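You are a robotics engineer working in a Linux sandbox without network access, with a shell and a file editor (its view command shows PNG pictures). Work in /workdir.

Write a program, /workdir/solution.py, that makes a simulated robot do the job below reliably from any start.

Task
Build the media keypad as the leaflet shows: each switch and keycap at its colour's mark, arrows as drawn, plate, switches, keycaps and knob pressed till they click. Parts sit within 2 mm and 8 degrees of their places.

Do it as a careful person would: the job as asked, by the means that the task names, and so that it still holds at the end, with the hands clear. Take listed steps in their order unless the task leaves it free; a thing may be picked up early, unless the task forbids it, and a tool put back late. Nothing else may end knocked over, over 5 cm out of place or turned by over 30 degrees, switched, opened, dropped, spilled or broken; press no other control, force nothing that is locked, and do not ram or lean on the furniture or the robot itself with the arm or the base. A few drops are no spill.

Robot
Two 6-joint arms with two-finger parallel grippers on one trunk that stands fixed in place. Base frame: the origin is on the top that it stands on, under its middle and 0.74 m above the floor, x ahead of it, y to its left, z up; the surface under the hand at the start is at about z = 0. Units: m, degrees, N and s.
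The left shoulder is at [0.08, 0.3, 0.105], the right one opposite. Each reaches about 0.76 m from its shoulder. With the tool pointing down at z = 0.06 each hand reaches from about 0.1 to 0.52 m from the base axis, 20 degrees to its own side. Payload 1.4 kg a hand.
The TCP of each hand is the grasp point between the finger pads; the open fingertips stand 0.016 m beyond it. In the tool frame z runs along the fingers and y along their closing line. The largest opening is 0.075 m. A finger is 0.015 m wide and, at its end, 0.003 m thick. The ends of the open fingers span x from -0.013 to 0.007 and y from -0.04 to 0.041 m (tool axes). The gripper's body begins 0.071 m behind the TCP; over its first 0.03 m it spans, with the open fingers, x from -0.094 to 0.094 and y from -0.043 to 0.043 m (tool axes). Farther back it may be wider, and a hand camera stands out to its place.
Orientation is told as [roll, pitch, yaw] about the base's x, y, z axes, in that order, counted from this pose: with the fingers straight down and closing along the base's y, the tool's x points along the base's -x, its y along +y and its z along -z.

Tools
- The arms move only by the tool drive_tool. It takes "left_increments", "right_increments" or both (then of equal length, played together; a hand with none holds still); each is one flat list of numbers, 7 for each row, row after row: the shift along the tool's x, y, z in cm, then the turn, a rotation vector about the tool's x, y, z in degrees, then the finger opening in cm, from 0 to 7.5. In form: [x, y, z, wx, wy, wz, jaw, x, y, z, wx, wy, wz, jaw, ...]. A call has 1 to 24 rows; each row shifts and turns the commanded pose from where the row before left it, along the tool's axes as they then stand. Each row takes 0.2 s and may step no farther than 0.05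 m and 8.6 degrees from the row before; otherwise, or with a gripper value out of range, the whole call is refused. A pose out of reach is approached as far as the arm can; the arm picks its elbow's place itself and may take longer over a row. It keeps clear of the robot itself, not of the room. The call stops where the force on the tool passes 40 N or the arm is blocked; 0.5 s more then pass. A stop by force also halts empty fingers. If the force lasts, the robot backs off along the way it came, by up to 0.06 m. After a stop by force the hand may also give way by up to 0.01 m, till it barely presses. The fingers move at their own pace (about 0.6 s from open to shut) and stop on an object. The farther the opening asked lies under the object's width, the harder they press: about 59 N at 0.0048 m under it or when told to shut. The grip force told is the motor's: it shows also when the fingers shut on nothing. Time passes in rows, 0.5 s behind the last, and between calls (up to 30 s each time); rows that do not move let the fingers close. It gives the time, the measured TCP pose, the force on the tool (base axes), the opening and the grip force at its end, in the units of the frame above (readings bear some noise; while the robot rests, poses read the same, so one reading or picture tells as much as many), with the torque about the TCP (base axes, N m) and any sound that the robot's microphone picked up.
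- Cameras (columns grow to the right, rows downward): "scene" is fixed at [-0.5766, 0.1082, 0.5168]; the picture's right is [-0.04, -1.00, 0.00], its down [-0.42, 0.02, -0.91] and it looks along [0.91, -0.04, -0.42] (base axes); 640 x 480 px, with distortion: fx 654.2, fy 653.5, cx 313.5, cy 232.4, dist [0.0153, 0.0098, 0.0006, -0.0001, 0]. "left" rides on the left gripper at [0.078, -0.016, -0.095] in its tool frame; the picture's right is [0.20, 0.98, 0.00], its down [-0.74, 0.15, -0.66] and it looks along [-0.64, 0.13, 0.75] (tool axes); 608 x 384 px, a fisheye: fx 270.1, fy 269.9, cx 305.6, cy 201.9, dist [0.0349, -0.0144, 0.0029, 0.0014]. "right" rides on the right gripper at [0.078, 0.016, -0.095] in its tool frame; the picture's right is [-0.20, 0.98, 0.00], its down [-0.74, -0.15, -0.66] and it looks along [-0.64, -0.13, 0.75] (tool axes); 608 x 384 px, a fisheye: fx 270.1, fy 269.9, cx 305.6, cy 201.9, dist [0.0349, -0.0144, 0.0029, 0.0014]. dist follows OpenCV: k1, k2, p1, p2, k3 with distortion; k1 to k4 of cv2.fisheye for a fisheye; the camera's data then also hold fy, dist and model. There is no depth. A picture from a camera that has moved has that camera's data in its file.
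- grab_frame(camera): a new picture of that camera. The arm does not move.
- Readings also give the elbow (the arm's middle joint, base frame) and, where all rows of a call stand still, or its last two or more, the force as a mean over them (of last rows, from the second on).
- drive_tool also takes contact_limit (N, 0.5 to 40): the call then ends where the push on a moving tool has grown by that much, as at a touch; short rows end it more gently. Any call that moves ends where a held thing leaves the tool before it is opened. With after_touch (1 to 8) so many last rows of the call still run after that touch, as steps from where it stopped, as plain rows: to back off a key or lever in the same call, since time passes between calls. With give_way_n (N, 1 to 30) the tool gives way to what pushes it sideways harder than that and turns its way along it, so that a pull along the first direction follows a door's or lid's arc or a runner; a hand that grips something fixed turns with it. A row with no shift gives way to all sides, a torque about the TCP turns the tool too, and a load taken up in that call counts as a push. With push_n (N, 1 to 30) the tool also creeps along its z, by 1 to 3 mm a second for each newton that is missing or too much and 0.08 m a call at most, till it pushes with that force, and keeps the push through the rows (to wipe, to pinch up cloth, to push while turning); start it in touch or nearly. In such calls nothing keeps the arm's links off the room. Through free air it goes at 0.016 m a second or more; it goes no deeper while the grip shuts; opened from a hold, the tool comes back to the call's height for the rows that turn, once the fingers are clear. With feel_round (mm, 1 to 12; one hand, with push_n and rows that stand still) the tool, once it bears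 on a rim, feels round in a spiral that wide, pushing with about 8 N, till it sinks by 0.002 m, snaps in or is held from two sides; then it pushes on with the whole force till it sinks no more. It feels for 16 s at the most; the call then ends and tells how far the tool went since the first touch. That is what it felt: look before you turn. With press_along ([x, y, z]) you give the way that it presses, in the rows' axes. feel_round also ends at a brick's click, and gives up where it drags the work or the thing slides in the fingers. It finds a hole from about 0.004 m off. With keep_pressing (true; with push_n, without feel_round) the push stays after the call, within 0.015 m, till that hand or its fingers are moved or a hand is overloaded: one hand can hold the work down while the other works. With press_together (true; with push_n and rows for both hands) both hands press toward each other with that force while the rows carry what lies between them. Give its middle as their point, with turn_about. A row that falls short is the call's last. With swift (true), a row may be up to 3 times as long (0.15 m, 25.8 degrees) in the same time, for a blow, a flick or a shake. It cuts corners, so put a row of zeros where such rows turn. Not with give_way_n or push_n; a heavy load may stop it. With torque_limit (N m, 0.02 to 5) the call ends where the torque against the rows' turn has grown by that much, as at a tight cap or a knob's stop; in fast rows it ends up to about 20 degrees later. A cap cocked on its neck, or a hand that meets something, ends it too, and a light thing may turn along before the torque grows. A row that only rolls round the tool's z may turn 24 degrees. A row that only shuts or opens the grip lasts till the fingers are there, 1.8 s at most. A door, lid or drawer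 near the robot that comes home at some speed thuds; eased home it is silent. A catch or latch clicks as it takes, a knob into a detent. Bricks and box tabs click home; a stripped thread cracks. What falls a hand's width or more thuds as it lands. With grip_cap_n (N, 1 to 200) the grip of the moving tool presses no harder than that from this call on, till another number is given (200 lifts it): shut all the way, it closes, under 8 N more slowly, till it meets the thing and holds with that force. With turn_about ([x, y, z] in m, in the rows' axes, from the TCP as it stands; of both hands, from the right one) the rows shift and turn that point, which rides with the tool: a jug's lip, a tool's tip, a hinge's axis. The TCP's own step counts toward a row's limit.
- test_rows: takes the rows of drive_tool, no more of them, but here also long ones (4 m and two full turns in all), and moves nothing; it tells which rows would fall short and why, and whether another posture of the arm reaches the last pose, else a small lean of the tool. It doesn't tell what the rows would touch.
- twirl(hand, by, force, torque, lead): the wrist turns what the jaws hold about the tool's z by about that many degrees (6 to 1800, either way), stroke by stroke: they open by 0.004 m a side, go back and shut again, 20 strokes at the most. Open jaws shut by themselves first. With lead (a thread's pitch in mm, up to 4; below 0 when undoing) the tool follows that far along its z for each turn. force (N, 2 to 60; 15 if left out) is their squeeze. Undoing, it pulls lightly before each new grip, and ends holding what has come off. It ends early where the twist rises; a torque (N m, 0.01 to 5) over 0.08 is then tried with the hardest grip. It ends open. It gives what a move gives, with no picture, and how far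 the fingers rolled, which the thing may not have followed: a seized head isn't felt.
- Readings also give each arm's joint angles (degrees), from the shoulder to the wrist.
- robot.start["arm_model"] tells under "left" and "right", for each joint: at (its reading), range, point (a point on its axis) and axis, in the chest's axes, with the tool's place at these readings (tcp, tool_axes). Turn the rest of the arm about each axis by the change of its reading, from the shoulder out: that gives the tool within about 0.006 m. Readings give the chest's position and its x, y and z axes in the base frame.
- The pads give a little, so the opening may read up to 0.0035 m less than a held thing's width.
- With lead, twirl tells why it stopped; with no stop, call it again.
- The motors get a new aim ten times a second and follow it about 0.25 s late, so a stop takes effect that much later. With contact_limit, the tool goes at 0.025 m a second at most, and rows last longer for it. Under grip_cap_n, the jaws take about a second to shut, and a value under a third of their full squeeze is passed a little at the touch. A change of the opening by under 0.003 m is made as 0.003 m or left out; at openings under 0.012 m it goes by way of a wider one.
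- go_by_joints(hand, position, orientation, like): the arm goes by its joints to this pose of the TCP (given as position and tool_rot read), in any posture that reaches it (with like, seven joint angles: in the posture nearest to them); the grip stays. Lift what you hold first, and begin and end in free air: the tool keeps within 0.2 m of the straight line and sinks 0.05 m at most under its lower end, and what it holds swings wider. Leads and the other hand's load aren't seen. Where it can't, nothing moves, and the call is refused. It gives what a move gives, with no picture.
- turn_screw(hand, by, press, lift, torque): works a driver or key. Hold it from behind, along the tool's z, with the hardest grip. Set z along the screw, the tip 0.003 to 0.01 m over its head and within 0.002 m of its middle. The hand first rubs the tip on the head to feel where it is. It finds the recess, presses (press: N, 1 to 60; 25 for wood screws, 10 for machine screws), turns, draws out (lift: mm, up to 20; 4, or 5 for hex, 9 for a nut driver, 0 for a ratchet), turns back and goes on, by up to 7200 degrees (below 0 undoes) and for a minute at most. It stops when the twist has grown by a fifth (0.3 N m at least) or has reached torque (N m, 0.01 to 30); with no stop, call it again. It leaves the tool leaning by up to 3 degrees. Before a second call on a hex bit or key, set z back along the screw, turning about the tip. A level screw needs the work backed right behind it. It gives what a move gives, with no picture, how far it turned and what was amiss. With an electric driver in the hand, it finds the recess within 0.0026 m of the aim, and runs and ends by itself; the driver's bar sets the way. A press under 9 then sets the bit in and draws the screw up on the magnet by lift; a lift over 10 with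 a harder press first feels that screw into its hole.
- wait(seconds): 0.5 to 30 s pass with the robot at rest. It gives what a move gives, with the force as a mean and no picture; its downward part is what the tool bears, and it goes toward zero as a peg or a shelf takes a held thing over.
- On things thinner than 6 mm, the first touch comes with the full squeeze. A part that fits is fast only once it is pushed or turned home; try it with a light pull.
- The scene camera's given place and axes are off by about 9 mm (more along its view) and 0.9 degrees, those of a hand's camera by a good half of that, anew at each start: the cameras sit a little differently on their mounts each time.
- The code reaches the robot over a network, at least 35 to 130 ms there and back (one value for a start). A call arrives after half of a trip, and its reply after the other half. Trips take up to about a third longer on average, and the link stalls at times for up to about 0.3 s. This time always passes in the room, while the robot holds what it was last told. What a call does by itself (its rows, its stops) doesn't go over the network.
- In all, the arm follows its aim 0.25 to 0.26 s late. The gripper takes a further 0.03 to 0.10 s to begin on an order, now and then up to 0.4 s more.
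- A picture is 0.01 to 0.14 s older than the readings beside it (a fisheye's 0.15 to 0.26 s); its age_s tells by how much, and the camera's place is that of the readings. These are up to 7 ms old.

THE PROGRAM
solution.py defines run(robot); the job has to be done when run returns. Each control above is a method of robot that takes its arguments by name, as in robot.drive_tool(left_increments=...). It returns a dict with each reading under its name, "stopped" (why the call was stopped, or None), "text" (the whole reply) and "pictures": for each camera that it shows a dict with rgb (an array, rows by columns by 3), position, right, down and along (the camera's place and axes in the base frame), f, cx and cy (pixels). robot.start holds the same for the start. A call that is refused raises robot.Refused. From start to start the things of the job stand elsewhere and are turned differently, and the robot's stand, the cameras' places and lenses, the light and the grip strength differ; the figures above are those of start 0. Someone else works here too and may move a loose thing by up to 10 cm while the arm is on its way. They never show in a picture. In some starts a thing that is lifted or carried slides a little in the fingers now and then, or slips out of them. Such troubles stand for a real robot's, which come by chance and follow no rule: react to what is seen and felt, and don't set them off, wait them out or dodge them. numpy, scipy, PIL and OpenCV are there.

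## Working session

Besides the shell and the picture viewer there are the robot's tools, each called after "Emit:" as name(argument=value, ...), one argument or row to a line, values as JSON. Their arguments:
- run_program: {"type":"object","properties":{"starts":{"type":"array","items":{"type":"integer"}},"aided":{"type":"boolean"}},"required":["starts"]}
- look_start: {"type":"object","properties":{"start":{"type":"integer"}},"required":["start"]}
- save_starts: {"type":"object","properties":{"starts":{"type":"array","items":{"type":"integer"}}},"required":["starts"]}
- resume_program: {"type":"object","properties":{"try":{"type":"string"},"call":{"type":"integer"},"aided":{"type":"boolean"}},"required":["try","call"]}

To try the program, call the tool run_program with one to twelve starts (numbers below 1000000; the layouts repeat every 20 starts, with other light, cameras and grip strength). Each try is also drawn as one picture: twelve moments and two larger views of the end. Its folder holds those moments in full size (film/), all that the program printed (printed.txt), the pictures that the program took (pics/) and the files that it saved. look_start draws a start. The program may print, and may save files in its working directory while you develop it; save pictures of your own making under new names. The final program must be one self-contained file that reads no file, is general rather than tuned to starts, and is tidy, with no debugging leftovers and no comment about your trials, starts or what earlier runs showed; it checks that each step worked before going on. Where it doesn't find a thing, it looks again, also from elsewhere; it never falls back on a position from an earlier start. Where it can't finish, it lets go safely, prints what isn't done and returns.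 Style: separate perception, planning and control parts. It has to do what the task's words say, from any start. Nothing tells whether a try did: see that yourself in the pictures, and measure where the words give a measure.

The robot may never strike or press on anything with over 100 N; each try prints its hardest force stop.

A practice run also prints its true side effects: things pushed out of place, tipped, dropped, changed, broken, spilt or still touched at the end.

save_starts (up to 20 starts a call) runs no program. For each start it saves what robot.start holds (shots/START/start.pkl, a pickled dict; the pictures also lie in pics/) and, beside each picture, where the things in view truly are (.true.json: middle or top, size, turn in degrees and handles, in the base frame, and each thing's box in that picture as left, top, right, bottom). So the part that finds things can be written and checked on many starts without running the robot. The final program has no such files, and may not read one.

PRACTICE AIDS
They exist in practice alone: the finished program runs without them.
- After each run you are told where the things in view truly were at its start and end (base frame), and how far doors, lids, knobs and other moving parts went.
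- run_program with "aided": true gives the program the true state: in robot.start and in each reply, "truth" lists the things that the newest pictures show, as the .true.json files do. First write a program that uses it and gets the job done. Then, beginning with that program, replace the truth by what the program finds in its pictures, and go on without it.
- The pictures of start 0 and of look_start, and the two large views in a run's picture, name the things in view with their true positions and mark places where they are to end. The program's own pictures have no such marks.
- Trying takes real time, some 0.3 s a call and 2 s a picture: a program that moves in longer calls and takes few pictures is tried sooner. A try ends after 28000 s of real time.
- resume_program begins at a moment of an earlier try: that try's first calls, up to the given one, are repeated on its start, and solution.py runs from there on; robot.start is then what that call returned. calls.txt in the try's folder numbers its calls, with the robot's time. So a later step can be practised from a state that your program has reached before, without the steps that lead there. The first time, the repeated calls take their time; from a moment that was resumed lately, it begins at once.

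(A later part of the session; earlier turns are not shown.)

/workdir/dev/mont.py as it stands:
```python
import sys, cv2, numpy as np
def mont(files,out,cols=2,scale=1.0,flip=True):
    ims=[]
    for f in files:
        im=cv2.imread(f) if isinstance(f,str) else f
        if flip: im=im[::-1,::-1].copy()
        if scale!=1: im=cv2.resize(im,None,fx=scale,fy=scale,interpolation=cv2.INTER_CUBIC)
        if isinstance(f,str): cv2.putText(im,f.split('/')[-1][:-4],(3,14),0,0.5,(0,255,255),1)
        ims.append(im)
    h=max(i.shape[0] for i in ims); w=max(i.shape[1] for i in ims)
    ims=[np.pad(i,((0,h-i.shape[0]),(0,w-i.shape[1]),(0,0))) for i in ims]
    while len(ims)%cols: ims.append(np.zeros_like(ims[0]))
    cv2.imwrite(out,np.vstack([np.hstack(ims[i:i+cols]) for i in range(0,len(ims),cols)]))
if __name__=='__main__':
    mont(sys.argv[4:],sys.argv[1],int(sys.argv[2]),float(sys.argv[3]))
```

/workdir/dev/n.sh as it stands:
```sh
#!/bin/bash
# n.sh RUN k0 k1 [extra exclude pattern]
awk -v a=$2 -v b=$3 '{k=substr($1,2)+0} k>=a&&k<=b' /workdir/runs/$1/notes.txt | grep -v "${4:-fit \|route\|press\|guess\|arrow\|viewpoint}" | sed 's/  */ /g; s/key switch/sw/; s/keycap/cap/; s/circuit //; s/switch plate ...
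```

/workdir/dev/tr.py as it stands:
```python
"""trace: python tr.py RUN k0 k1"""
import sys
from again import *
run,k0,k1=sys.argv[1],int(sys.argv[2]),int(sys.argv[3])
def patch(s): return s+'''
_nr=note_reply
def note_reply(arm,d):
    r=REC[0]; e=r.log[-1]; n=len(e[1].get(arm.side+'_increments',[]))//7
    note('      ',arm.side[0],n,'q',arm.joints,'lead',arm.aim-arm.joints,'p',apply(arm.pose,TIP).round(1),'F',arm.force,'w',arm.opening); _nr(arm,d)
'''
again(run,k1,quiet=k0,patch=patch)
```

```bash
cd /workdir; cat src/e_sight.py
```

```text
# ======================================================================================
# Perception: spotting and recognising the parts
# ======================================================================================

VIVID = {"red": (0.45, 0.75), "yellow": (0.4, 0.7), "green": (0.12, 0.32), "blue": (0.17, 0.4), "purple": (0.15, 0.35)}
NEAR = 235.0    # how close a small part has to be to be recognised
PLAY = np.array([0.8, 0.8, 0, 0, 0, 0.5 * DEG])    # how far the board and the plate can lie off on the pins
SEEN_AS = {"board": "green", "brass": "yellow"}


def tone_matches(rgb, table):
    """How well each colour matches each tone, from 0 to 1, given the table's brightness."""
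    grey = rgb.mean(-1)
    chroma = (rgb - grey[..., None]) / (grey[..., None] + 10)
    strengths = chroma @ np.array([CHROMA[colour] for colour in COLOURS]).T
    matches = {colour: ramp(strengths[..., index], *VIVID[colour]) * (strengths.argmax(-1) == index)
               for index, colour in enumerate(COLOURS)}
    pale = 1 - sum(matches.values())
    matches.update(white=pale * ramp(grey / table, 0.75, 1.05), black=pale * ramp(grey / table, 0.6, 0.35), steel=pale)
    return matches | {tone: matches[colour] for tone, colour in SEEN_AS.items()}


@dataclass
class Blob:
    """A patch of one tone in a picture."""

    tone: str
    pixels: np.ndarray
    eye: np.ndarray
    ray: np.ndarray     # toward its middle, in the room's axes
    solid_angle: float
    backdrop: float     # the height of the known things behind it

    def at(self, height):
        return self.eye + self.ray * (height - self.eye[2]) / self.ray[2]

    @property
    def distance(self):
        return np.linalg.norm(self.at(10) - self.eye)

    @property
    def area(self):
        return self.solid_angle * self.distance ** 2


class Look:
    """A picture at half size, sorted by colour, with what the robot and the known parts take up of it."""

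    def __init__(self, view, camera, scene, robot_balls, leaflet):
        self.view, self.camera, self.scene, self.eye = view, camera, scene, camera[:3, 3]
        rgb = cv2.resize(view.rgb, None, fx=0.5, fy=0.5, interpolation=cv2.INTER_AREA)
        self.pixels = np.stack(np.indices(rgb.shape[:2])[::-1], -1) * 2 + 0.5
        rays = view.rays(self.pixels)
        self.rays = rays @ camera[:3, :3].T
        depth, self.tones, entry = (values.reshape(rgb.shape[:2]) for values in cast(scene, rays.reshape(-1, 3)))
        self.heights = np.where(entry > 0, self.eye[2] + depth * self.rays[..., 2], 0)
        self.taken = grown(binary_fill_holes(entry >= 0) & (entry != 0), 3)
        offsets, radii = robot_balls[:, :3] - self.eye, robot_balls[:, 3]
        robot = (self.rays @ offsets.T > np.sqrt(((offsets ** 2).sum(1) - radii ** 2).clip(1))).any(-1)
        self.outside_robot = view.shows(self.pixels) & ~grown(entry == 0, 2) & ~robot
        self.open = self.outside_robot & (self.rays[..., 2] < -0.42) & ~leaflet.hides(self.eye, self.rays)
        level = rgb[self.open & ~self.taken].reshape(-1, 3)
        level = level if len(level) > 100 else rgb.reshape(-1, 3)
        greys = level[np.ptp(level, axis=1) <= max(0.25, np.percentile(np.ptp(level, axis=1) / (level.max(1) + 1), 10)) * (level.max(1) + 1)]
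        self.balance = greys.mean() / greys.mean(0)
        self.rgb = rgb * self.balance
        self.table = np.percentile((level * self.balance).max(1), 40)
        self.matches = tone_matches(self.rgb, self.table)

    def shown(self, points):
        """Whether the view to these points of the room is open, and their pixels at half size."""
        pixels = (self.view.project(apply(inverse(self.camera), points)) / 2).astype(int)
        columns, rows = np.moveaxis(pixels.clip(0, np.array(self.open.shape[::-1]) - 1), -1, 0)
        return self.open[rows, columns], (rows, columns)

    def covers(self, point, distance):
        return np.linalg.norm(point - self.eye) < distance and self.shown(ring(15, point[2], *point[:2], 6))[0].all()

    def blobs(self, tone):
        """The patches of a tone that no known part accounts for."""
        alike = [TONES.index(other) for other in TONES if SEEN_AS.get(other, other) == tone]
        known = self.taken if tone == "black" else grown(np.isin(self.tones, alike), 3)
        mask = (self.matches[tone] > 0.5) & self.open & ~known
        count, labels = cv2.connectedComponents(np.uint8(grown(mask, 1)))
        members = [(labels == label) & mask for label in range(1, count)]
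        return [Blob(tone, self.pixels[member], self.eye, unit(self.rays[member].mean(0)),
                     member.sum() * 4 / self.view.focal.prod(), np.median(self.heights[member])) for member in members]

    def labels(self):
        """What each pixel tells of the table."""
        brightness = self.rgb.max(-1) / self.table
        vivid = sum(self.matches[colour] for colour in COLOURS) > 0.5
        labels = np.where(vivid | (brightness < 0.62), Ground.CLUTTER, Ground.BARE)
        labels[self.taken] = Ground.UNSEEN
        return labels


def grown(mask, pixels):
    return cv2.dilate(np.uint8(mask), np.ones((2 * pixels + 1,) * 2, np.uint8)) > 0


class Patch:
    """The pixels around a blob, against which guesses of a part's pose are tried."""

    TELLING = [TONES.index("white"), TONES.index("steel")]

    def __init__(self, look, blob):
        self.look, self.blob = look, blob
        low, high = blob.pixels.min(0), blob.pixels.max(0)
        border = min(20, 4 + 0.45 * (high - low).max())
        step = max(1, np.sqrt((high - low + 2 * border).prod() / 2000))
        pixels = np.stack(np.meshgrid(*(np.arange(a - border, b + border, step) for a, b in zip(low, high))), -1)
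        colours = look.view.sample(pixels).clip(0).reshape(-1, 3) * look.balance
        pixels = pixels.reshape(-1, 2)
        self.rays = look.view.rays(pixels)
        self.cover = np.where(look.view.shows(pixels), cast(look.scene, self.rays)[0], 0)
        matches = tone_matches(colours, look.table)
        self.matches = np.array([matches.get(tone, np.zeros(len(colours))) for tone in TONES])
        outline = cv2.convexHull(np.float32(blob.pixels))
        self.own = matches[blob.tone] * np.array([cv2.pointPolygonTest(outline, tuple(pixel), True) > -3 for pixel in pixels])
        self.matches[NOTHING] = 1 - self.own
        self.main = np.array([SEEN_AS.get(tone, tone) == blob.tone for tone in TONES])

    def _tones(self, solids, frame):
        depth, tones, _ = cast([(solids, frame)], self.rays)
        return np.where(depth < self.cover, tones, NOTHING)

    def centred(self, solids, frame):
        """The pose shifted on the level so that the shape's main tone lies on the blob."""
        shown = self.main[self._tones(solids, frame)]
        if not shown.any():
            return frame
        up = self.look.camera[2, :3]
        found, drawn = (ray * (frame[:3, 3] @ up + 10) / (ray @ up) for ray in (self.own @ self.rays, shown @ self.rays))
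        return pose(found - drawn) @ frame

    def mismatch(self, solids, frame):
        """The pixels that disagree with a pose, as a share of the blob. Signs and stems count more."""
        tones = self._tones(solids, frame)
        wrong = 1 - self.matches[tones, np.arange(len(tones))]
        telling = np.isin(tones, self.TELLING) | (self.main[tones] & (self.matches[TONES.index("white")] > 0.5))
        return (wrong * (1 + 2 * telling)).sum() / max(self.own.sum(), 1)


def fitted(look, part, frame, shifts, turns):
    """Fits a part near a pose in the camera's frame, given how far off it may be in its own axes."""
    axes = twist_axes(frame[:3, :3])
    doubt = axes @ spread(shifts, turns) @ axes.T
    return Fit(look.view, part.solids, frame, doubt, look.scene, hunt(look.view, part.solids, frame, doubt, look.scene))


def recognise(look, blob, parts):
    """The part among these that a blob shows, lying on the table or on a known thing, with its fit; or None."""
    patch, to_camera, guesses = Patch(look, blob), inverse(look.camera), []
    floors = (0, blob.backdrop - 2) if 12 < blob.backdrop < 45 else (0,)
    for part, floor in itertools.product(parts, floors):
        middle = (part.points.min(0) + part.points.max(0)) / 2 * (not part.large)
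        for index, rest in enumerate(part.design.resting()):
            for yaw in range(0, 360 // (1 if index else len(part.design.turns)), 15):
                frame = shift(z=floor) @ turn(Z, yaw) @ rest
                frame[:2, 3] += (blob.at(apply(frame, middle)[2]) - apply(frame, middle))[:2]
                frame = patch.centred(part.solids, to_camera @ frame)
                guesses.append((patch.mismatch(part.solids, frame) + 0.03 * bool(index), part, floor, frame))
    tried, results = [], []
    for _, part, floor, frame in sorted(guesses, key=lambda guess: guess[0]):
        if len(tried) < 7 and all(other is not part or gap(frame, before)[1] > 20 for other, before in tried):
            tried.append((part, frame))
            doubt = ((6, 4, 8), (4, 8, 6)) if part.large else ((2, 2, 5), 10) if floor else ((1.5, 1.5, 4), (3, 3, 8))
            fit = fitted(look, part, frame, *doubt)
            results.append((patch.mismatch(part.solids, fit.pose) + 0.6 * (1 - fit.support), part, fit))
    results.sort(key=lambda result: result[0])
    note_guesses(look, blob, results)
    fault, part, fit = results[0]
    by_edges = fit.support > 0.85 and fit.length > (300 if part.large else 60)
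    allowed = part.lenience + (0.65 if not by_edges else 1.4 if part.large else 1.0)
    return (part, fit) if fault < allowed and fit.support > 0.6 else None


def arrow_scores(view, part, frame, others):
    """How well a keycap's top matches its arrow at each quarter turn; nothing where the top is hidden."""
    step = 0.5
    grid = np.stack([*np.mgrid[-14:15, -14:15] * step, np.full((29, 29), CAP_TOP)], -1)
    seen, distance = apply(frame, grid), np.linalg.norm(frame[:3, 3])
    hidden = cast(others, unit(seen[3:-3, 3:-3].reshape(-1, 3)))[0] < distance - 5
    facing = -unit(frame[:3, 3]) @ frame[:3, 2]
    if hidden.any() or facing < 0.35 or not view.shows(view.project(seen)).all():
        return np.zeros(4)
    top = np.float32(view.sample(view.project(seen)) @ contrast("white", part.design.tone))
    sign = np.isfinite(cast([(part.solids[1:], shift(z=1000))], unit(grid.reshape(-1, 3) + 1000 * Z))[0])
    sign = cv2.GaussianBlur(np.float32(sign.reshape(29, 29)), (0, 0), distance / view.focal[0] / step)[3:-3, 3:-3]
    scores = [cv2.matchTemplate(top, np.rot90(sign, quarter).copy(), cv2.TM_CCOEFF_NORMED).max() for quarter in range(4)]
    note_arrow(part, distance, facing, scores)
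    return np.array(scores) * facing * (130 / distance) ** 2


def recognise_by_marks(look, blobs, part):
    """The fit of a large part that is found by its pins or colour marks, or None."""
    marks = [(SEEN_AS.get(solid.tone, solid.tone), solid.centre) for solid in part.solids
             if solid.tone in HUES and solid.radius < 15]
    blobs = [blob for blob in blobs if 8 < blob.area < 600 and blob.distance < 400]
    pairs = [(blob, centre) for tone, centre in marks for blob in blobs if blob.tone == tone]
    eye, guesses = look.eye, []
    for (first, near), (second, far) in itertools.combinations(pairs, 2):
        seen, meant = second.at(far[2]) - first.at(near[2]), far - near
        if np.hypot(*meant[:2]) < 20 or not 0.85 < np.hypot(*seen[:2]) / np.hypot(*meant[:2]) < 1.2:
            continue
        frame = turn(Z, (np.arctan2(seen[1], seen[0]) - np.arctan2(meant[1], meant[0])) / DEG)
        frame[:3, 3] = eye + (first.at(near[2]) - eye) * np.hypot(*meant[:2]) / np.hypot(*seen[:2]) - frame[:3, :3] @ near
        met = {}
        for blob, centre in pairs:
            miss = np.linalg.norm(np.cross(apply(frame, centre) - eye, blob.ray))
            met[id(blob)] = max(met.get(id(blob), 0), ramp(miss, 10, 2))
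        guesses.append((sum(met.values()), frame))
    for score, frame in sorted(guesses, key=lambda guess: -guess[0])[:3]:
        if score > 2.4:
            fit = fitted(look, part, inverse(look.camera) @ frame, (4, 4, 8), (3, 2, 3))
            note_guesses(look, None, [(score, part, fit)])
            if fit.support > 0.6 and fit.length > 200:
                return fit
    return None


class Ground:
    """A map of the table that tells where it is bare and where something lies."""

    CELL, CORNER, SHAPE = 2.0, np.array([-300, -760]), (560, 760)
    UNSEEN, BARE, CLUTTER = range(3)

    def __init__(self):
        self.points = np.stack([*(np.indices(self.SHAPE) * self.CELL + self.CORNER[:, None, None]), np.zeros(self.SHAPE)], -1)
        self.labels = np.full(self.SHAPE, self.UNSEEN, np.uint8)
        self.distance = np.full(self.SHAPE, 560.0)

    def cells(self, points):
        cells = ((points[..., :2] - self.CORNER) / self.CELL + 0.5).astype(int).clip(0, np.array(self.SHAPE) - 1)
        return cells[..., 0], cells[..., 1]

    def update(self, look):
        """Takes over what a picture shows from about as near as any before it."""
        distance = np.linalg.norm(self.points - look.eye, axis=-1)
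        cells = np.nonzero(distance < self.distance + 40)
        shown, pixels = look.shown(self.points[cells])
        labels = look.labels()[pixels]
        told = shown & ((labels != self.UNSEEN) | (self.labels[cells] != self.BARE))
        cells, labels = (cells[0][told], cells[1][told]), labels[told]
        self.labels[cells] = labels
        self.distance[cells] = np.where(labels == self.UNSEEN, 560, distance[cells])


class Leaflet:
    """The leaflet on its stand, found as a sheet that is brighter than what lies around it in every picture.

    Its frame lies in the middle of its foot, with x toward the back.
    """

    HALF, HEIGHT, DEPTH, LEAN = 210, 265, 190, 0.5

    def __init__(self):
        self.frame, self.pictures = None, []
        profile = ((0, 0), (self.LEAN * self.HEIGHT, self.HEIGHT), (self.DEPTH, 0))
        self.solid = Solid("white", [(x, y, z) for x, z in profile for y in (-self.HALF - 10, self.HALF + 10)], step=None)

    def gather(self, view, usable, camera):
        """Keeps a picture's brightness at half size, with a function that tells the camera's pose and its doubt."""
        red = cv2.resize(view.rgb[..., 0], None, fx=0.5, fy=0.5, interpolation=cv2.INTER_AREA)
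        self.pictures.append((view, np.where(usable, np.log(cv2.medianBlur(red, 3) + 10), np.nan), camera))

    def _scores(self, places, reach):
        """How well the pictures show the sheet's border at each place, given as x, y and yaw."""
        slope = np.array([self.LEAN, 0, 1]) * self.HEIGHT
        border = [(y * Y, -X, unit(slope)) for y in np.linspace(-0.9, 0.9, 8) * self.HALF]
        border += [(slope + y * Y, unit(slope), -unit(slope)) for y in np.linspace(-0.8, 0.8, 4) * self.HALF]
        border += [(share * slope + side * self.HALF * Y, side * Y, -side * Y) for share in (0.1, 0.3, 0.55, 0.8) for side in (-1, 1)]
< truncated lines 274-275 >
...es[:, None] * (1, 1, 0))
        scores = np.zeros(len(places))
        for view, level, camera in self.pictures:
            frame, doubt = camera()
            frame = np.float32(inverse(frame))
            pixels = np.float32(view.project(points @ frame[:3, :3].T + frame[:3, 3])) / 2
            levels = cv2.remap(level, pixels[..., 0], pixels[..., 1], cv2.INTER_NEAREST, borderValue=np.nan)
            scores += np.nansum(((levels[:, 1::2] - levels[:, ::2]) / 0.4).clip(-1, 1), axis=1) / (1 + doubt ** 2)
        return scores

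    def locate(self):
        """Tries places all over the table that face the robot, then closes in on the best."""
        random = np.random.default_rng(2)
        back, side, yaw = random.uniform((250, -550, -70), (700, 550, 70), (30000, 3)).T
        middles = (back + 1j * side) * np.exp(1j * yaw * DEG)
        places = np.c_[middles.real, middles.imag, yaw]
        places = places[np.argsort(-self._scores(places, 35))[:400]]
        for reach in (30, 25, 20, 16, 14, 12):
            steps = reach * np.array([0.45, 0.45, 0.12]) * random.standard_normal((16, *places.shape))
            tried = places + steps * np.sign(np.arange(16))[:, None, None]
            scores = self._scores(tried.reshape(-1, 3), reach).reshape(16, -1)
            places = tried[scores.argmax(0), np.arange(len(places))][np.argsort(-scores.max(0))[:8 * reach]]
        self.frame = shift(*places[0, :2]) @ turn(Z, places[0, 2])
        note_leaflet(self, scores.max())

    def hides(self, eye, rays):
        if self.frame is None:
            return np.zeros(rays.shape[:-1], bool)
        depth = self.solid.depth(apply(inverse(self.frame), eye), rays.reshape(-1, 3) @ self.frame[:3, :3])
        return np.isfinite(depth).reshape(rays.shape[:-1])

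    def intrusion(self, points):
        """How far points reach into the leaflet, or into the unknown room behind it; negative outside."""
        if self.frame is None:
            return np.full(points.shape[:-1], -np.inf)
        x, y, z = np.moveaxis(apply(inverse(self.frame), points), -1, 0)
        return np.maximum(np.min([x - self.LEAN * z, self.HALF + 10 - np.abs(y), self.HEIGHT - z], axis=0), x - self.DEPTH)


class Sight:
    """Takes pictures and keeps the belief, the map and the list of unexplained blobs up to date."""

    def __init__(self, belief, hands, parts, scene):
        self.belief, self.hands, self.parts = belief, hands, parts
        self.keypad, self.mounted = parts[0], {}
        self.ground, self.sightings = Ground(), []
        self.leaflet = Leaflet()
        self.leaflet.gather(SceneView(scene), True, lambda: (camera_pose(scene), 0.9))
        self.table_points = [np.zeros(2), *(hand.chain.foot[:2] for hand in hands)]

    def known(self):
        return [part for part in self.parts if part.frame is not None]

    def held_by(self, hand):
        return next((part for part in self.parts if part.holder is hand), None)

    def seat(self, part):
        """A part's place in the keypad. The plate, once it is on, tells where the windows are."""
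        seat = shift(*part.design.seat)
        plate = self.parts[2]
        return self.mounted[plate] @ inverse(shift(*plate.design.seat)) @ seat if plate in self.mounted else seat

    def sitting(self, part):
        """The nearest of a part's seats, and its pose in the frame of that seat."""
        seats = [self.seat(part) @ turn(Z, yaw) for yaw in part.design.turns]
        in_keypad = inverse(self.keypad.pose) @ part.pose
        seat = min(seats, key=lambda seat: gap(seat, in_keypad)[1])
        return seat, inverse(seat) @ in_keypad

    def is_seated(self, part, margin):
        """Whether a part that is not held stands in its seat, within so many mm at its far ends."""
        ends = np.c_[PINS, np.zeros(3)] if part.large else ring(11, 0, sides=4)
        misses = np.abs(apply(self.sitting(part)[1], ends) - ends)
        return not part.holder and (misses < margin + (part.design.sunk - 0.5) / 2 * Z).all()

    def lose(self, part):
        """Notes that a part has slipped from the fingers. From just over its seat it may have dropped into it."""
        seat, sitting = self.sitting(part) if self.keypad.frame is not None else (None, shift(z=np.inf))
        part.forget()
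        if np.hypot(*sitting[:2, 3]) < 4 and sitting[2, 3] < part.design.rim + 10:
            part.put(self.keypad.pose @ seat @ shift(z=1), spread(2, 2 if part.large else 8))

    def mount(self, part):
        """Enters a part as mounted. A large one keeps the bit of play with which it was last seen."""
        seat, sitting = self.sitting(part)
        play = twist_between(np.eye(4), sitting).clip(-PLAY, PLAY)
        self.mounted[part] = frame = moved(seat, play * part.large)
        self.keypad.take_on(part, frame)
        part.forget()

    def _learn(self, hand, located, fit, floor):
        guess, jacobian = relative(hand.riding(hand.seat, hand.seat_block), located)
        soften = np.linalg.inv(np.eye(6) + fit.information @ floor)
        gradient = fit.gradient + fit.information @ twist_between(guess, fit.pose)
        self.belief.learn(jacobian, soften @ fit.information, soften @ gradient)

    def fit_fingers(self, hand, view):
        located = (hand.pose, hand.jacobian())
        guess, jacobian = relative(hand.riding(hand.seat, hand.seat_block), located)
        doubt, floor = self.belief.doubt(jacobian), spread(0.1, 0.05)
        fit = Fit(view, hand.fingers, guess, doubt + floor, start=hunt(view, hand.fingers, guess, doubt))
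        if fit.support > 0.6:
            self._learn(hand, located, fit, floor)

    def _scene(self, hand, parts):
        to_camera = inverse(hand.camera)
        return [(hand.fingers, inverse(hand.seat))] + [(part.solids, to_camera @ part.pose) for part in parts]

    def visible(self, hand, tools, points):
        """The share of some points that would show from each tool pose, past the fingers and what they hold."""
        seen = apply(np.linalg.inv(tools @ hand.seat), points)
        scene = self._scene(hand, [part for part in self.parts if part.holder is hand])
        free = np.isinf(cast(scene, unit(seen).reshape(-1, 3))[0]).reshape(seen.shape[:2])
        return (free & hand.view.shows(hand.view.project(seen))).mean(1)

    @staticmethod
    def _floor(part):
        """What no fit of a part can tell, since its shape is known only so well."""
        return spread(0.15, 0.1) if part.large else spread(0.3, 1)

    def follow(self, hand, view, part):
        """Fits one part where it is believed to be, or close by. Gives None where too little of it would show."""
        guess, jacobian = relative(hand.riding(hand.seat, hand.seat_block), part.located())
        if np.linalg.norm(guess[:3, 3]) > (420 if part.large else 260):
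            return None
        if not view.shows(view.project(guess[:3, 3]), -60 if part.large else 8):
            return None
        floor, own = self._floor(part), jacobian[:, part.block]
        others = self._scene(hand, [other for other in self.known() if other is not part
                                    and gap(other.pose, part.pose)[0] < 40 + other.radius + part.radius])
        best, choice = 0.57, None
        for rarity, frame, leeway in part.alternatives():
            if best > 0.95 - rarity:
                break
            start, doubt = guess @ inverse(part.frame) @ frame, self.belief.doubt(jacobian) + own @ leeway @ own.T
            fit = Fit(view, part.solids, start, doubt + floor, others, hunt(view, part.solids, start, doubt, others))
            enough = fit.length > (150 if part.large else 30)
            if not enough and not rarity:
                return None
            drift = twist_between(start, fit.pose)
            surprise = drift @ np.linalg.solve(doubt + floor, drift)
            score = fit.support - rarity - max(0, surprise - 12) / 100
            note_fit(hand, view, part, fit, surprise, rarity)
            if enough and score > best and not (part.holder and part.strays(hand.seat @ fit.pose)):
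                best, choice = score, (frame, leeway, fit)
        if not choice:
            return False
        part.frame, leeway, fit = choice
        self.belief.loosen(part.block, leeway)
        self._learn(hand, part.located(), fit, floor)
        if part.has_arrow:
            part.vote(arrow_scores(view, part, fit.pose, others))
        return True

    def _register(self, hand, part, fit):
        """Enters a part that was just recognised, with what is likely of how it lies."""
        frame = hand.camera @ fit.pose
        rest = min(part.design.resting(), key=lambda rest: np.linalg.norm(rest[2, :3] - frame[2, :3]))
        lowest = apply(frame, part.points)[:, 2].min()
        if part is self.keypad:
            height, height_doubt, lean_doubt = 0, 0.2, 0.2
        elif part.large or lowest > 10:
            height, height_doubt, lean_doubt = lowest, 10, 8
        else:
            height, height_doubt, lean_doubt = 1.5, 2, 3
        frame[:3, :3] = spin(np.cross(frame[:3, :3] @ rest[2, :3], Z)) @ frame[:3, :3]
        frame[2, 3] = rest[2, 3] + height
        part.put(frame, spread((40, 40, height_doubt), (lean_doubt, lean_doubt, 20)))
        self._learn(hand, part.located(), fit, self._floor(part))
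        self.table_points.append(part.pose[:2, 3])
        for other in self.known():
            if part.large and other is not part and other.design.tone == part.design.tone and not other.holder:
                if (np.abs(apply(inverse(part.pose), other.pose[:3, 3]))[:2] < part.points.max(0)[:2]).all():
                    other.forget()
        self.sightings = [blob for blob in self.sightings if blob.tone != part.design.tone
                          or np.linalg.norm(blob.at(10) - part.pose[:3, 3]) > part.radius + 5]
        note_found(part)

    def _look(self, hand, view):
        balls = [np.linspace((0, 0, 0, 50), (0, 0, 70, 45), 3), np.linspace((0, 0, 100, 32), (-80, 0, 500, 32), 20)]
        for other in self.hands:
            links = [other.chain.foot, *other.chain.skeleton(other.joints), other.pose[:3, 3]][:3 if other is hand else None]
            balls += [np.linspace((*start, 55), (*end, 55), 9) for start, end in zip(links, links[1:])]
        near = [part for part in self.known() if gap(part.pose, hand.camera)[0] < 650]
        return Look(view, hand.camera, self._scene(hand, near), np.vstack(balls), self.leaflet)

    def survey(self, hand, view, wanted=()):
        """Makes the most of a picture. A wanted part that should show and does not is forgotten."""
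        for part in sorted(self.known(), key=lambda part: (not part.holder, not part.large, part not in wanted)):
            if self.follow(hand, view, part) is False and part in wanted:
                part.forget()
        look = self._look(hand, view)
        for part in self.parts[:3]:
            if part.frame is None and part not in self.mounted and self._find_large(hand, look, part):
                look = self._look(hand, view)
        self.ground.update(look)
        self.sightings = [blob for blob in self.sightings if blob.eye is look.eye or not look.covers(blob.at(10), NEAR)]
        blobs = self._small_blobs(look)
        found = [blob for blob in blobs if blob.distance < NEAR and self._find_small(hand, look, blob)]
        if found:
            self.ground.update(self._look(hand, view))
        self.sightings += [blob for blob in blobs if all(blob is not other for other in found)]
        return look

    def overlook(self, hand, view):
        """The same for a wide view with empty fingers, which also serves to place the camera and the leaflet."""
        self.fit_fingers(hand, view)
        look, joints = self.survey(hand, view), hand.joints
        self.leaflet.gather(view, look.outside_robot & ~look.taken, lambda: (hand.tools_at(joints) @ hand.seat, hand.doubt()))

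    def _find_large(self, hand, look, part):
        if part.design.tone in COLOURS:
            blobs = [blob for blob in look.blobs(part.design.tone) if blob.area > 1200]
            self.sightings += blobs
            results = (recognise(look, blob, [part]) for blob in blobs if blob.area > 3500 and blob.distance < 380)
            fit = next((result[1] for result in results if result), None)
        else:
            fit = recognise_by_marks(look, [blob for colour in COLOURS for blob in look.blobs(colour)], part)
        if fit:
            self._register(hand, part, fit)
        return bool(fit)

    @staticmethod
    def _small_blobs(look):
        return [blob for tone in (*COLOURS, "black") for blob in look.blobs(tone)
                if (150 if tone == "black" else 45) < blob.area < 900]

    def _alike(self, tone):
        """The small parts of a tone that still lie about."""
        return [part for part in self.parts[3:] if part.design.tone == tone and part not in self.mounted and not part.holder]

    def _find_small(self, hand, look, blob):
        alike = self._alike(blob.tone)
        part, fit = (alike and recognise(look, blob, alike)) or (None, None)
        if part:
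            self._register(hand, part, fit)
        return bool(part)

    def confirm(self, hand, view, part):
        """Recognises a small part anew from close by, and corrects a wrong first impression."""
        frame, part.frame = part.frame, None
        look = self._look(hand, view)
        part.frame = frame
        middle = apply(frame, part.points.mean(0))
        blobs = [blob for blob in self._small_blobs(look)
                 if blob.tone == part.design.tone and np.linalg.norm(np.cross(middle - blob.eye, blob.ray)) < 10]
        if blobs:
            found, fit = recognise(look, max(blobs, key=lambda blob: blob.area), self._alike(part.design.tone)) or (None, None)
            turns = {*part.design.turns, 90, 180, 270}
            if found and (found is not part or min(gap(frame @ turn(Z, yaw), look.camera @ fit.pose)[1] for yaw in turns) > 20):
                part.forget()
                self._register(hand, found, fit)

    def outside(self, points):
        """How far points lie outside the stretch of table that the robot and the parts have been seen on."""
        sides = ConvexHull(self.table_points).equations
        return (points[..., :2] @ sides[:, :2].T + sides[:, 2]).max(-1).clip(0)

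    def bare_spots(self, room, count, radius):
        """Points well apart on bare table among the parts, nearest first to where both arms work best."""
        bare = np.uint8((self.ground.labels == Ground.BARE) & (room.tops == 0))
        roomy = cv2.distanceTransform(bare, cv2.DIST_L2, 3) * Ground.CELL > radius
        points = self.ground.points[::5, ::5][roomy[::5, ::5]]
        spots = []
        for point in sorted(points[self.outside(points) < 30], key=lambda point: np.hypot(point[0] - 300, point[1] / 2)):
            if len(spots) < count and all(np.linalg.norm(point - spot) > 45 for spot in spots):
                spots.append(point)
        return spots
```

```bash
cd /workdir; dev/n.sh 019_start53 844 955 "route\|guess\|arrow" | head -120; cat dev/ag2.py; cat dev/pk.py
```

```text
[844 921] fit purple cap len 152 sup 0.97 like 0.00 m 19.8 
[844 921] fit case len 1129 sup 0.93 like 0.00 m 6.1 
[844 921] SEATED purple cap (True, True) [-0.1 -0.1 -0. -0.2 -0.7 0.7] [353. 128. 34.] yaw -165 tilt 0
[844 921] leg volume knob left cost 1.1 0.07 tilt 0.0 to [346.74 156.5 21.88] SEAT
[848 928] fit case len 323 sup 0.84 like 0.00 m 6.0 
[848 928] fit volume knob len 125 sup 0.93 like 0.00 m 26.2 
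[848 928] fit volume knob len 125 sup 0.88 like 0.00 m 6.0 r0.13
[851 932] fit volume knob len 145 sup 0.84 like 0.00 m 8.4 
[854 934] fit volume knob len 155 sup 0.87 like 0.00 m 3.1 
[863 944] GRIP volume knob 20.5 [-2.46 -1.11 2.06]
[866 946] fit volume knob len 100 sup 0.90 like 0.00 m 0.8 
[866 946] fit case len 230 sup 0.85 like 0.00 m 8.9 
[866 946] HELD volume knob 20.5 [-2.7 0.1 1.9 -0.5 -0.4 -0. ]
[866 946] leg volume knob left cost 0.68 0.0 tilt 0.61 to [346.95 156.57 21.86] SEAT
[869 953] fit volume knob len 106 sup 1.00 like 0.00 m 1.6 
[869 953] fit case len 788 sup 0.93 like 0.00 m 6.1 
[872 955] fit volume knob len 91 sup 0.86 like 0.00 m 2.1 
[872 955] fit case len 761 sup 0.92 like 0.00 m 2.7 
[875 957] fit volume knob len 89 sup 0.67 like 0.00 m 4.7 
[875 957] fit volume knob len 85 sup 0.65 like 0.00 m 0.6 r0.13
[875 957] fit volume knob len 106 sup 0.67 like 0.00 m 4.3 r0.20
[875 957] fit volume knob len 101 sup 0.72 like 0.00 m 2.6 r0.20
[875 957] fit volume knob len 120 sup 0.85 like 0.00 m 20.4 r0.22
[875 957] fit volume knob len 84 sup 0.71 like 0.00 m 16.1 r0.22
[875 957] fit case len 806 sup 0.91 like 0.00 m 6.5 
[878 959] fit volume knob len 88 sup 0.72 like 0.00 m 1.8 
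[878 959] fit volume knob len 95 sup 0.74 like 0.00 m 1.3 r0.13
[878 959] fit volume knob len 112 sup 0.78 like 0.00 m 5.9 r0.20
[878 959] fit volume knob len 101 sup 0.76 like 0.00 m 3.2 r0.20
[878 959] fit volume knob len 110 sup 0.68 like 0.00 m 7.7 r0.22
[878 959] fit volume knob len 81 sup 0.76 like 0.00 m 21.1 r0.22
[878 959] fit case len 778 sup 0.90 like 0.00 m 4.4 
[887 971] TRY volume knob [0. 0.] False [-4.4 1.7 10.6 1.3 0.8 0.1] F [-1.5 0.5 5.9]
[890 972] fit volume knob len 109 sup 0.68 like 0.00 m 14.3 
[890 972] fit volume knob len 100 sup 0.79 like 0.00 m 5.7 r0.13
[890 972] fit volume knob len 113 sup 0.75 like 0.00 m 1.1 r0.20
[890 972] fit volume knob len 98 sup 0.69 like 0.00 m 8.9 r0.20
[890 972] fit volume knob len 108 sup 0.65 like 0.00 m 8.8 r0.22
[890 972] fit volume knob len 91 sup 0.66 like 0.00 m 22.2 r0.22
[890 972] fit case len 755 sup 0.92 like 0.00 m 3.5 
[893 975] fit volume knob len 89 sup 0.78 like 0.00 m 2.5 
[893 975] fit volume knob len 93 sup 0.90 like 0.00 m 1.7 r0.13
[893 975] fit case len 784 sup 0.93 like 0.00 m 3.0 
[902 987] TRY volume knob [0. 0.] False [-3.9 2.6 7.9 2.6 -1.8 -0.4] F [-1.7 1.2 5.3]
[905 988] fit volume knob len 97 sup 0.79 like 0.00 m 8.5 
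[905 988] fit volume knob len 107 sup 0.60 like 0.00 m 4.0 r0.13
[905 988] fit case len 732 sup 0.89 like 0.00 m 1.7 
[908 990] fit volume knob len 102 sup 0.71 like 0.00 m 0.7 
[908 990] fit volume knob len 92 sup 0.73 like 0.00 m 0.7 r0.13
[908 990] fit volume knob len 88 sup 0.77 like 0.00 m 5.9 r0.20
[908 990] fit volume knob len 93 sup 0.79 like 0.00 m 5.6 r0.20
[908 990] fit volume knob len 90 sup 0.72 like 0.00 m 14.7 r0.22
[908 990] fit volume knob len 101 sup 0.80 like 0.00 m 20.3 r0.22
[908 990] fit case len 757 sup 0.93 like 0.00 m 12.1 
[911 992] fit volume knob len 100 sup 0.65 like 0.00 m 3.9 
[911 992] fit volume knob len 101 sup 0.75 like 0.00 m 1.0 r0.13
[911 992] fit volume knob len 106 sup 0.81 like 0.00 m 6.4 r0.20
[911 992] fit volume knob len 91 sup 0.72 like 0.00 m 3.6 r0.20
[911 992] fit volume knob len 97 sup 0.76 like 0.00 m 26.1 r0.22
[911 992] fit volume knob len 98 sup 0.75 like 0.00 m 18.6 r0.22
[911 992] fit case len 764 sup 0.93 like 0.00 m 2.1 
[920 1004] TRY volume knob [0.9 0. ] False [-3.6 3.3 8.8 2.4 0.3 -0. ] F [-1.5 0. 5.8]
[923 1006] fit volume knob len 99 sup 0.85 like 0.00 m 7.8 
[923 1006] fit case len 775 sup 0.93 like 0.00 m 10.9 
[926 1007] fit volume knob len 94 sup 0.84 like 0.00 m 4.9 
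[926 1007] fit case len 787 sup 0.92 like 0.00 m 5.1 
[929 1009] fit volume knob len 84 sup 0.70 like 0.00 m 2.1 
[929 1009] fit volume knob len 90 sup 0.84 like 0.00 m 1.1 r0.13
[929 1009] fit volume knob len 103 sup 0.84 like 0.00 m 13.0 r0.20
[929 1009] fit volume knob len 98 sup 0.76 like 0.00 m 6.7 r0.20
[929 1009] fit volume knob len 111 sup 0.77 like 0.00 m 25.2 r0.22
[929 1009] fit volume knob len 82 sup 0.76 like 0.00 m 14.7 r0.22
[929 1009] fit case len 784 sup 0.93 like 0.00 m 2.7 
[938 1021] TRY volume knob [0. 0.9] False [-4.4 2.1 9.9 1.7 -0.5 0.1] F [-1.2 -0.1 5.9]
[939 1022] press 6.0 [ 0.7 -0.5 6.2] 0
[940 1023] press 9.7 [ 0.6 -0.5 11.8] 0
[941 1024] press 13.4 [ 1.9 -1.3 15.9] 0
[942 1025] press 17.1 [ 1.4 -0.4 16.2] 0
[943 1026] press 20.8 [ 0.8 -1.3 21.2] 0
[944 1027] press 24.5 [ 1.2 -1.4 22.6] 0
[945 1028] press 28.2 [ 1.9 -2.5 25.9] 0
[946 1029] press 31.9 [ 2.1 -2. 28.9] 0
[952 1034] fit volume knob len 129 sup 0.65 like 0.00 m 34.9 
[952 1034] fit volume knob len 132 sup 0.80 like 0.00 m 55.1 r0.13
[952 1034] fit case len 1056 sup 0.96 like 0.00 m 8.2 
[952 1034] SEATED volume knob (False, False) [10.2 11. 1.5 0.5 -3.3 0.1] [346. 148. 39.] yaw 27 tilt 41
[952 1034] viewpoint [50.96 17.22 10. ] left 0.97
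[955 1039] viewpoint [344.98 298.72 10. ] left 0.0
"""last fit of a part at each k: python ag2.py RUN name k..."""
import sys
from again import *
run,name,ks=sys.argv[1],sys.argv[2],list(map(int,sys.argv[3:]))
N=again(run,max(ks)); ims=[]
for k in ks:
    mine=[f for f in N['FITS'] if f[0]==k and name in f[1]]
    if not mine: continue
    v=mine[-1][2]; u,w=v.project(N['apply'](mine[-1][3].pose,[0,0,8])).astype(int).clip(0,(607,383))
    for dots in (0,1):
        im=N['show'](v,[mine[-1][3]] if dots else [],4,(u-40,w-40,u+40,w+40)); cv2.putText(im,f'{k} {mine[-1][3].support:.2f}',(3,14),0,.5,(0,255,255),1); ims.append(im)
N['tile'](ims,'/workdir/v/a.png',4)
"""pictures of calls: python pk.py RUN cols scale k1 k2 ..."""
import sys,pickle,cv2,numpy as np
from mont import mont
L=pickle.load(open(f'/workdir/runs/{sys.argv[1]}/rec.pkl','rb')); ims=[]
for k in map(int,sys.argv[4:]):
    for c,p in L[k][2]['pictures'].items():
        im=cv2.imdecode(p['rgb'],-1)[:,:,::-1]
        if c=='scene': continue
        im=im[::-1,::-1].copy(); cv2.putText(im,f'{k} {c}',(3,14),0,.5,(0,255,255),1); ims.append(im)
mont(ims,'/workdir/v/a.png',int(sys.argv[2]),float(sys.argv[3]),flip=False)
```

```bash
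cd /workdir/dev; export OMP_NUM_THREADS=1; time python ag2.py 019_start53 "knob" 866 869 872 875 878 893 926 952 | tail -3; python tr.py 019_start53 854 866 | grep -v "fit " | cut -c1-220
```

```text
Trying again: the hand does not get down to the purple keycap.
cpu 68 calls 953
Trying again: the hand does not get down to the purple keycap.
[855 935]        l 3 q [ 48.31  32.05  85.53  56.11  88.6  108.62] lead [ 0.14  0.4   0.12  0.13  0.77 -0.18] p [326.1 -48.7  10.3] F [-0.4  0.3 -0.3] w 35.8
[856 936]        l 3 q [ 48.35  32.09  85.5   56.32  88.29 108.5 ] lead [ 0.11  0.38  0.15 -0.08  1.06 -0.06] p [324.7 -48.8  10.4] F [-0.7  0.2 -0.2] w 35.8
[857 937]        l 3 q [ 48.32  32.04  85.41  56.33  88.29 108.49] lead [ 0.14  0.44  0.24 -0.09  1.09 -0.05] p [325.1 -49.2  11.1] F [ 0.7 -0.3 -0.4] w 35.8
[858 938]        l 3 q [ 48.34  32.16  85.17  56.5   88.37 108.5 ] lead [ 0.11  0.37  0.48 -0.26  1.01 -0.06] p [325.4 -49.3  11.2] F [-0.8  1.1 -0.5] w 35.8
[859 939]        l 3 q [ 48.33  32.38  85.28  56.1   88.38 108.5 ] lead [ 0.12  0.3   0.36  0.14  1.02 -0.05] p [326.  -49.9   9.3] F [ 0.2  0.7 -0.2] w 35.8
[860 941]        l 3 q [ 48.31  32.37  85.24  56.55  88.58 108.5 ] lead [ 0.14  0.23  0.41 -0.05  0.83 -0.06] p [325.3 -48.3   9.2] F [ 0.7 -0.7  1.1] w 35.8
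[861 942]        l 3 q [ 48.35  32.37  85.29  56.61  88.35 108.53] lead [ 0.1   0.26  0.36 -0.11  1.06 -0.09] p [324.4 -48.4   9.1] F [ 0.3 -0.7  0.4] w 35.8
[862 943]        l 3 q [ 48.43  32.38  85.29  56.51  88.78 108.51] lead [ 0.03  0.21  0.35 -0.02  0.67 -0.07] p [325.4 -47.9   8.6] F [ 0.  -0.6 -0.6] w 35.8
[863 944]        l 1 q [ 48.4   32.39  85.27  56.78  88.59 108.5 ] lead [ 0.05  0.2   0.38 -0.29  0.86 -0.06] p [324.3 -47.5   8.7] F [0.  1.4 0.1] w 20.5
[863 944] GRIP volume knob 20.5 [-2.46 -1.11  2.06]
[864 945]        l 5 q [ 48.14  30.38  78.55  65.18  88.51 108.42] lead [ 0.3  -0.22 -0.5   0.3   0.94  0.  ] p [324.1 -47.6  51.5] F [-0.2  0.3 -1.1] w 20.5
[865 946]        l 1 q [ 48.14  30.39  78.55  65.17  88.47 108.43] lead [ 0.3  -0.23 -0.49  0.31  0.97 -0.  ] p [324.1 -47.7  51.5] F [-0.1  0.  -1.6] w 20.5
[866 946] HELD volume knob 20.5 [-2.7  0.1  1.9 -0.5 -0.4 -0. ]
[866 946] leg volume knob left cost 0.68 0.0 tilt 0.61 to [346.95 156.57  21.86] SEAT
[866 946] route left [ 34.15  14.37  96.55  65.    91.38 -38.74] worst 2.7 ends [0. 0.] bend [0. 0. 0. 0. 0. 0.]
cpu 63 calls 867
real	1m7.621s
user	1m7.049s
sys	0m1.429s
```

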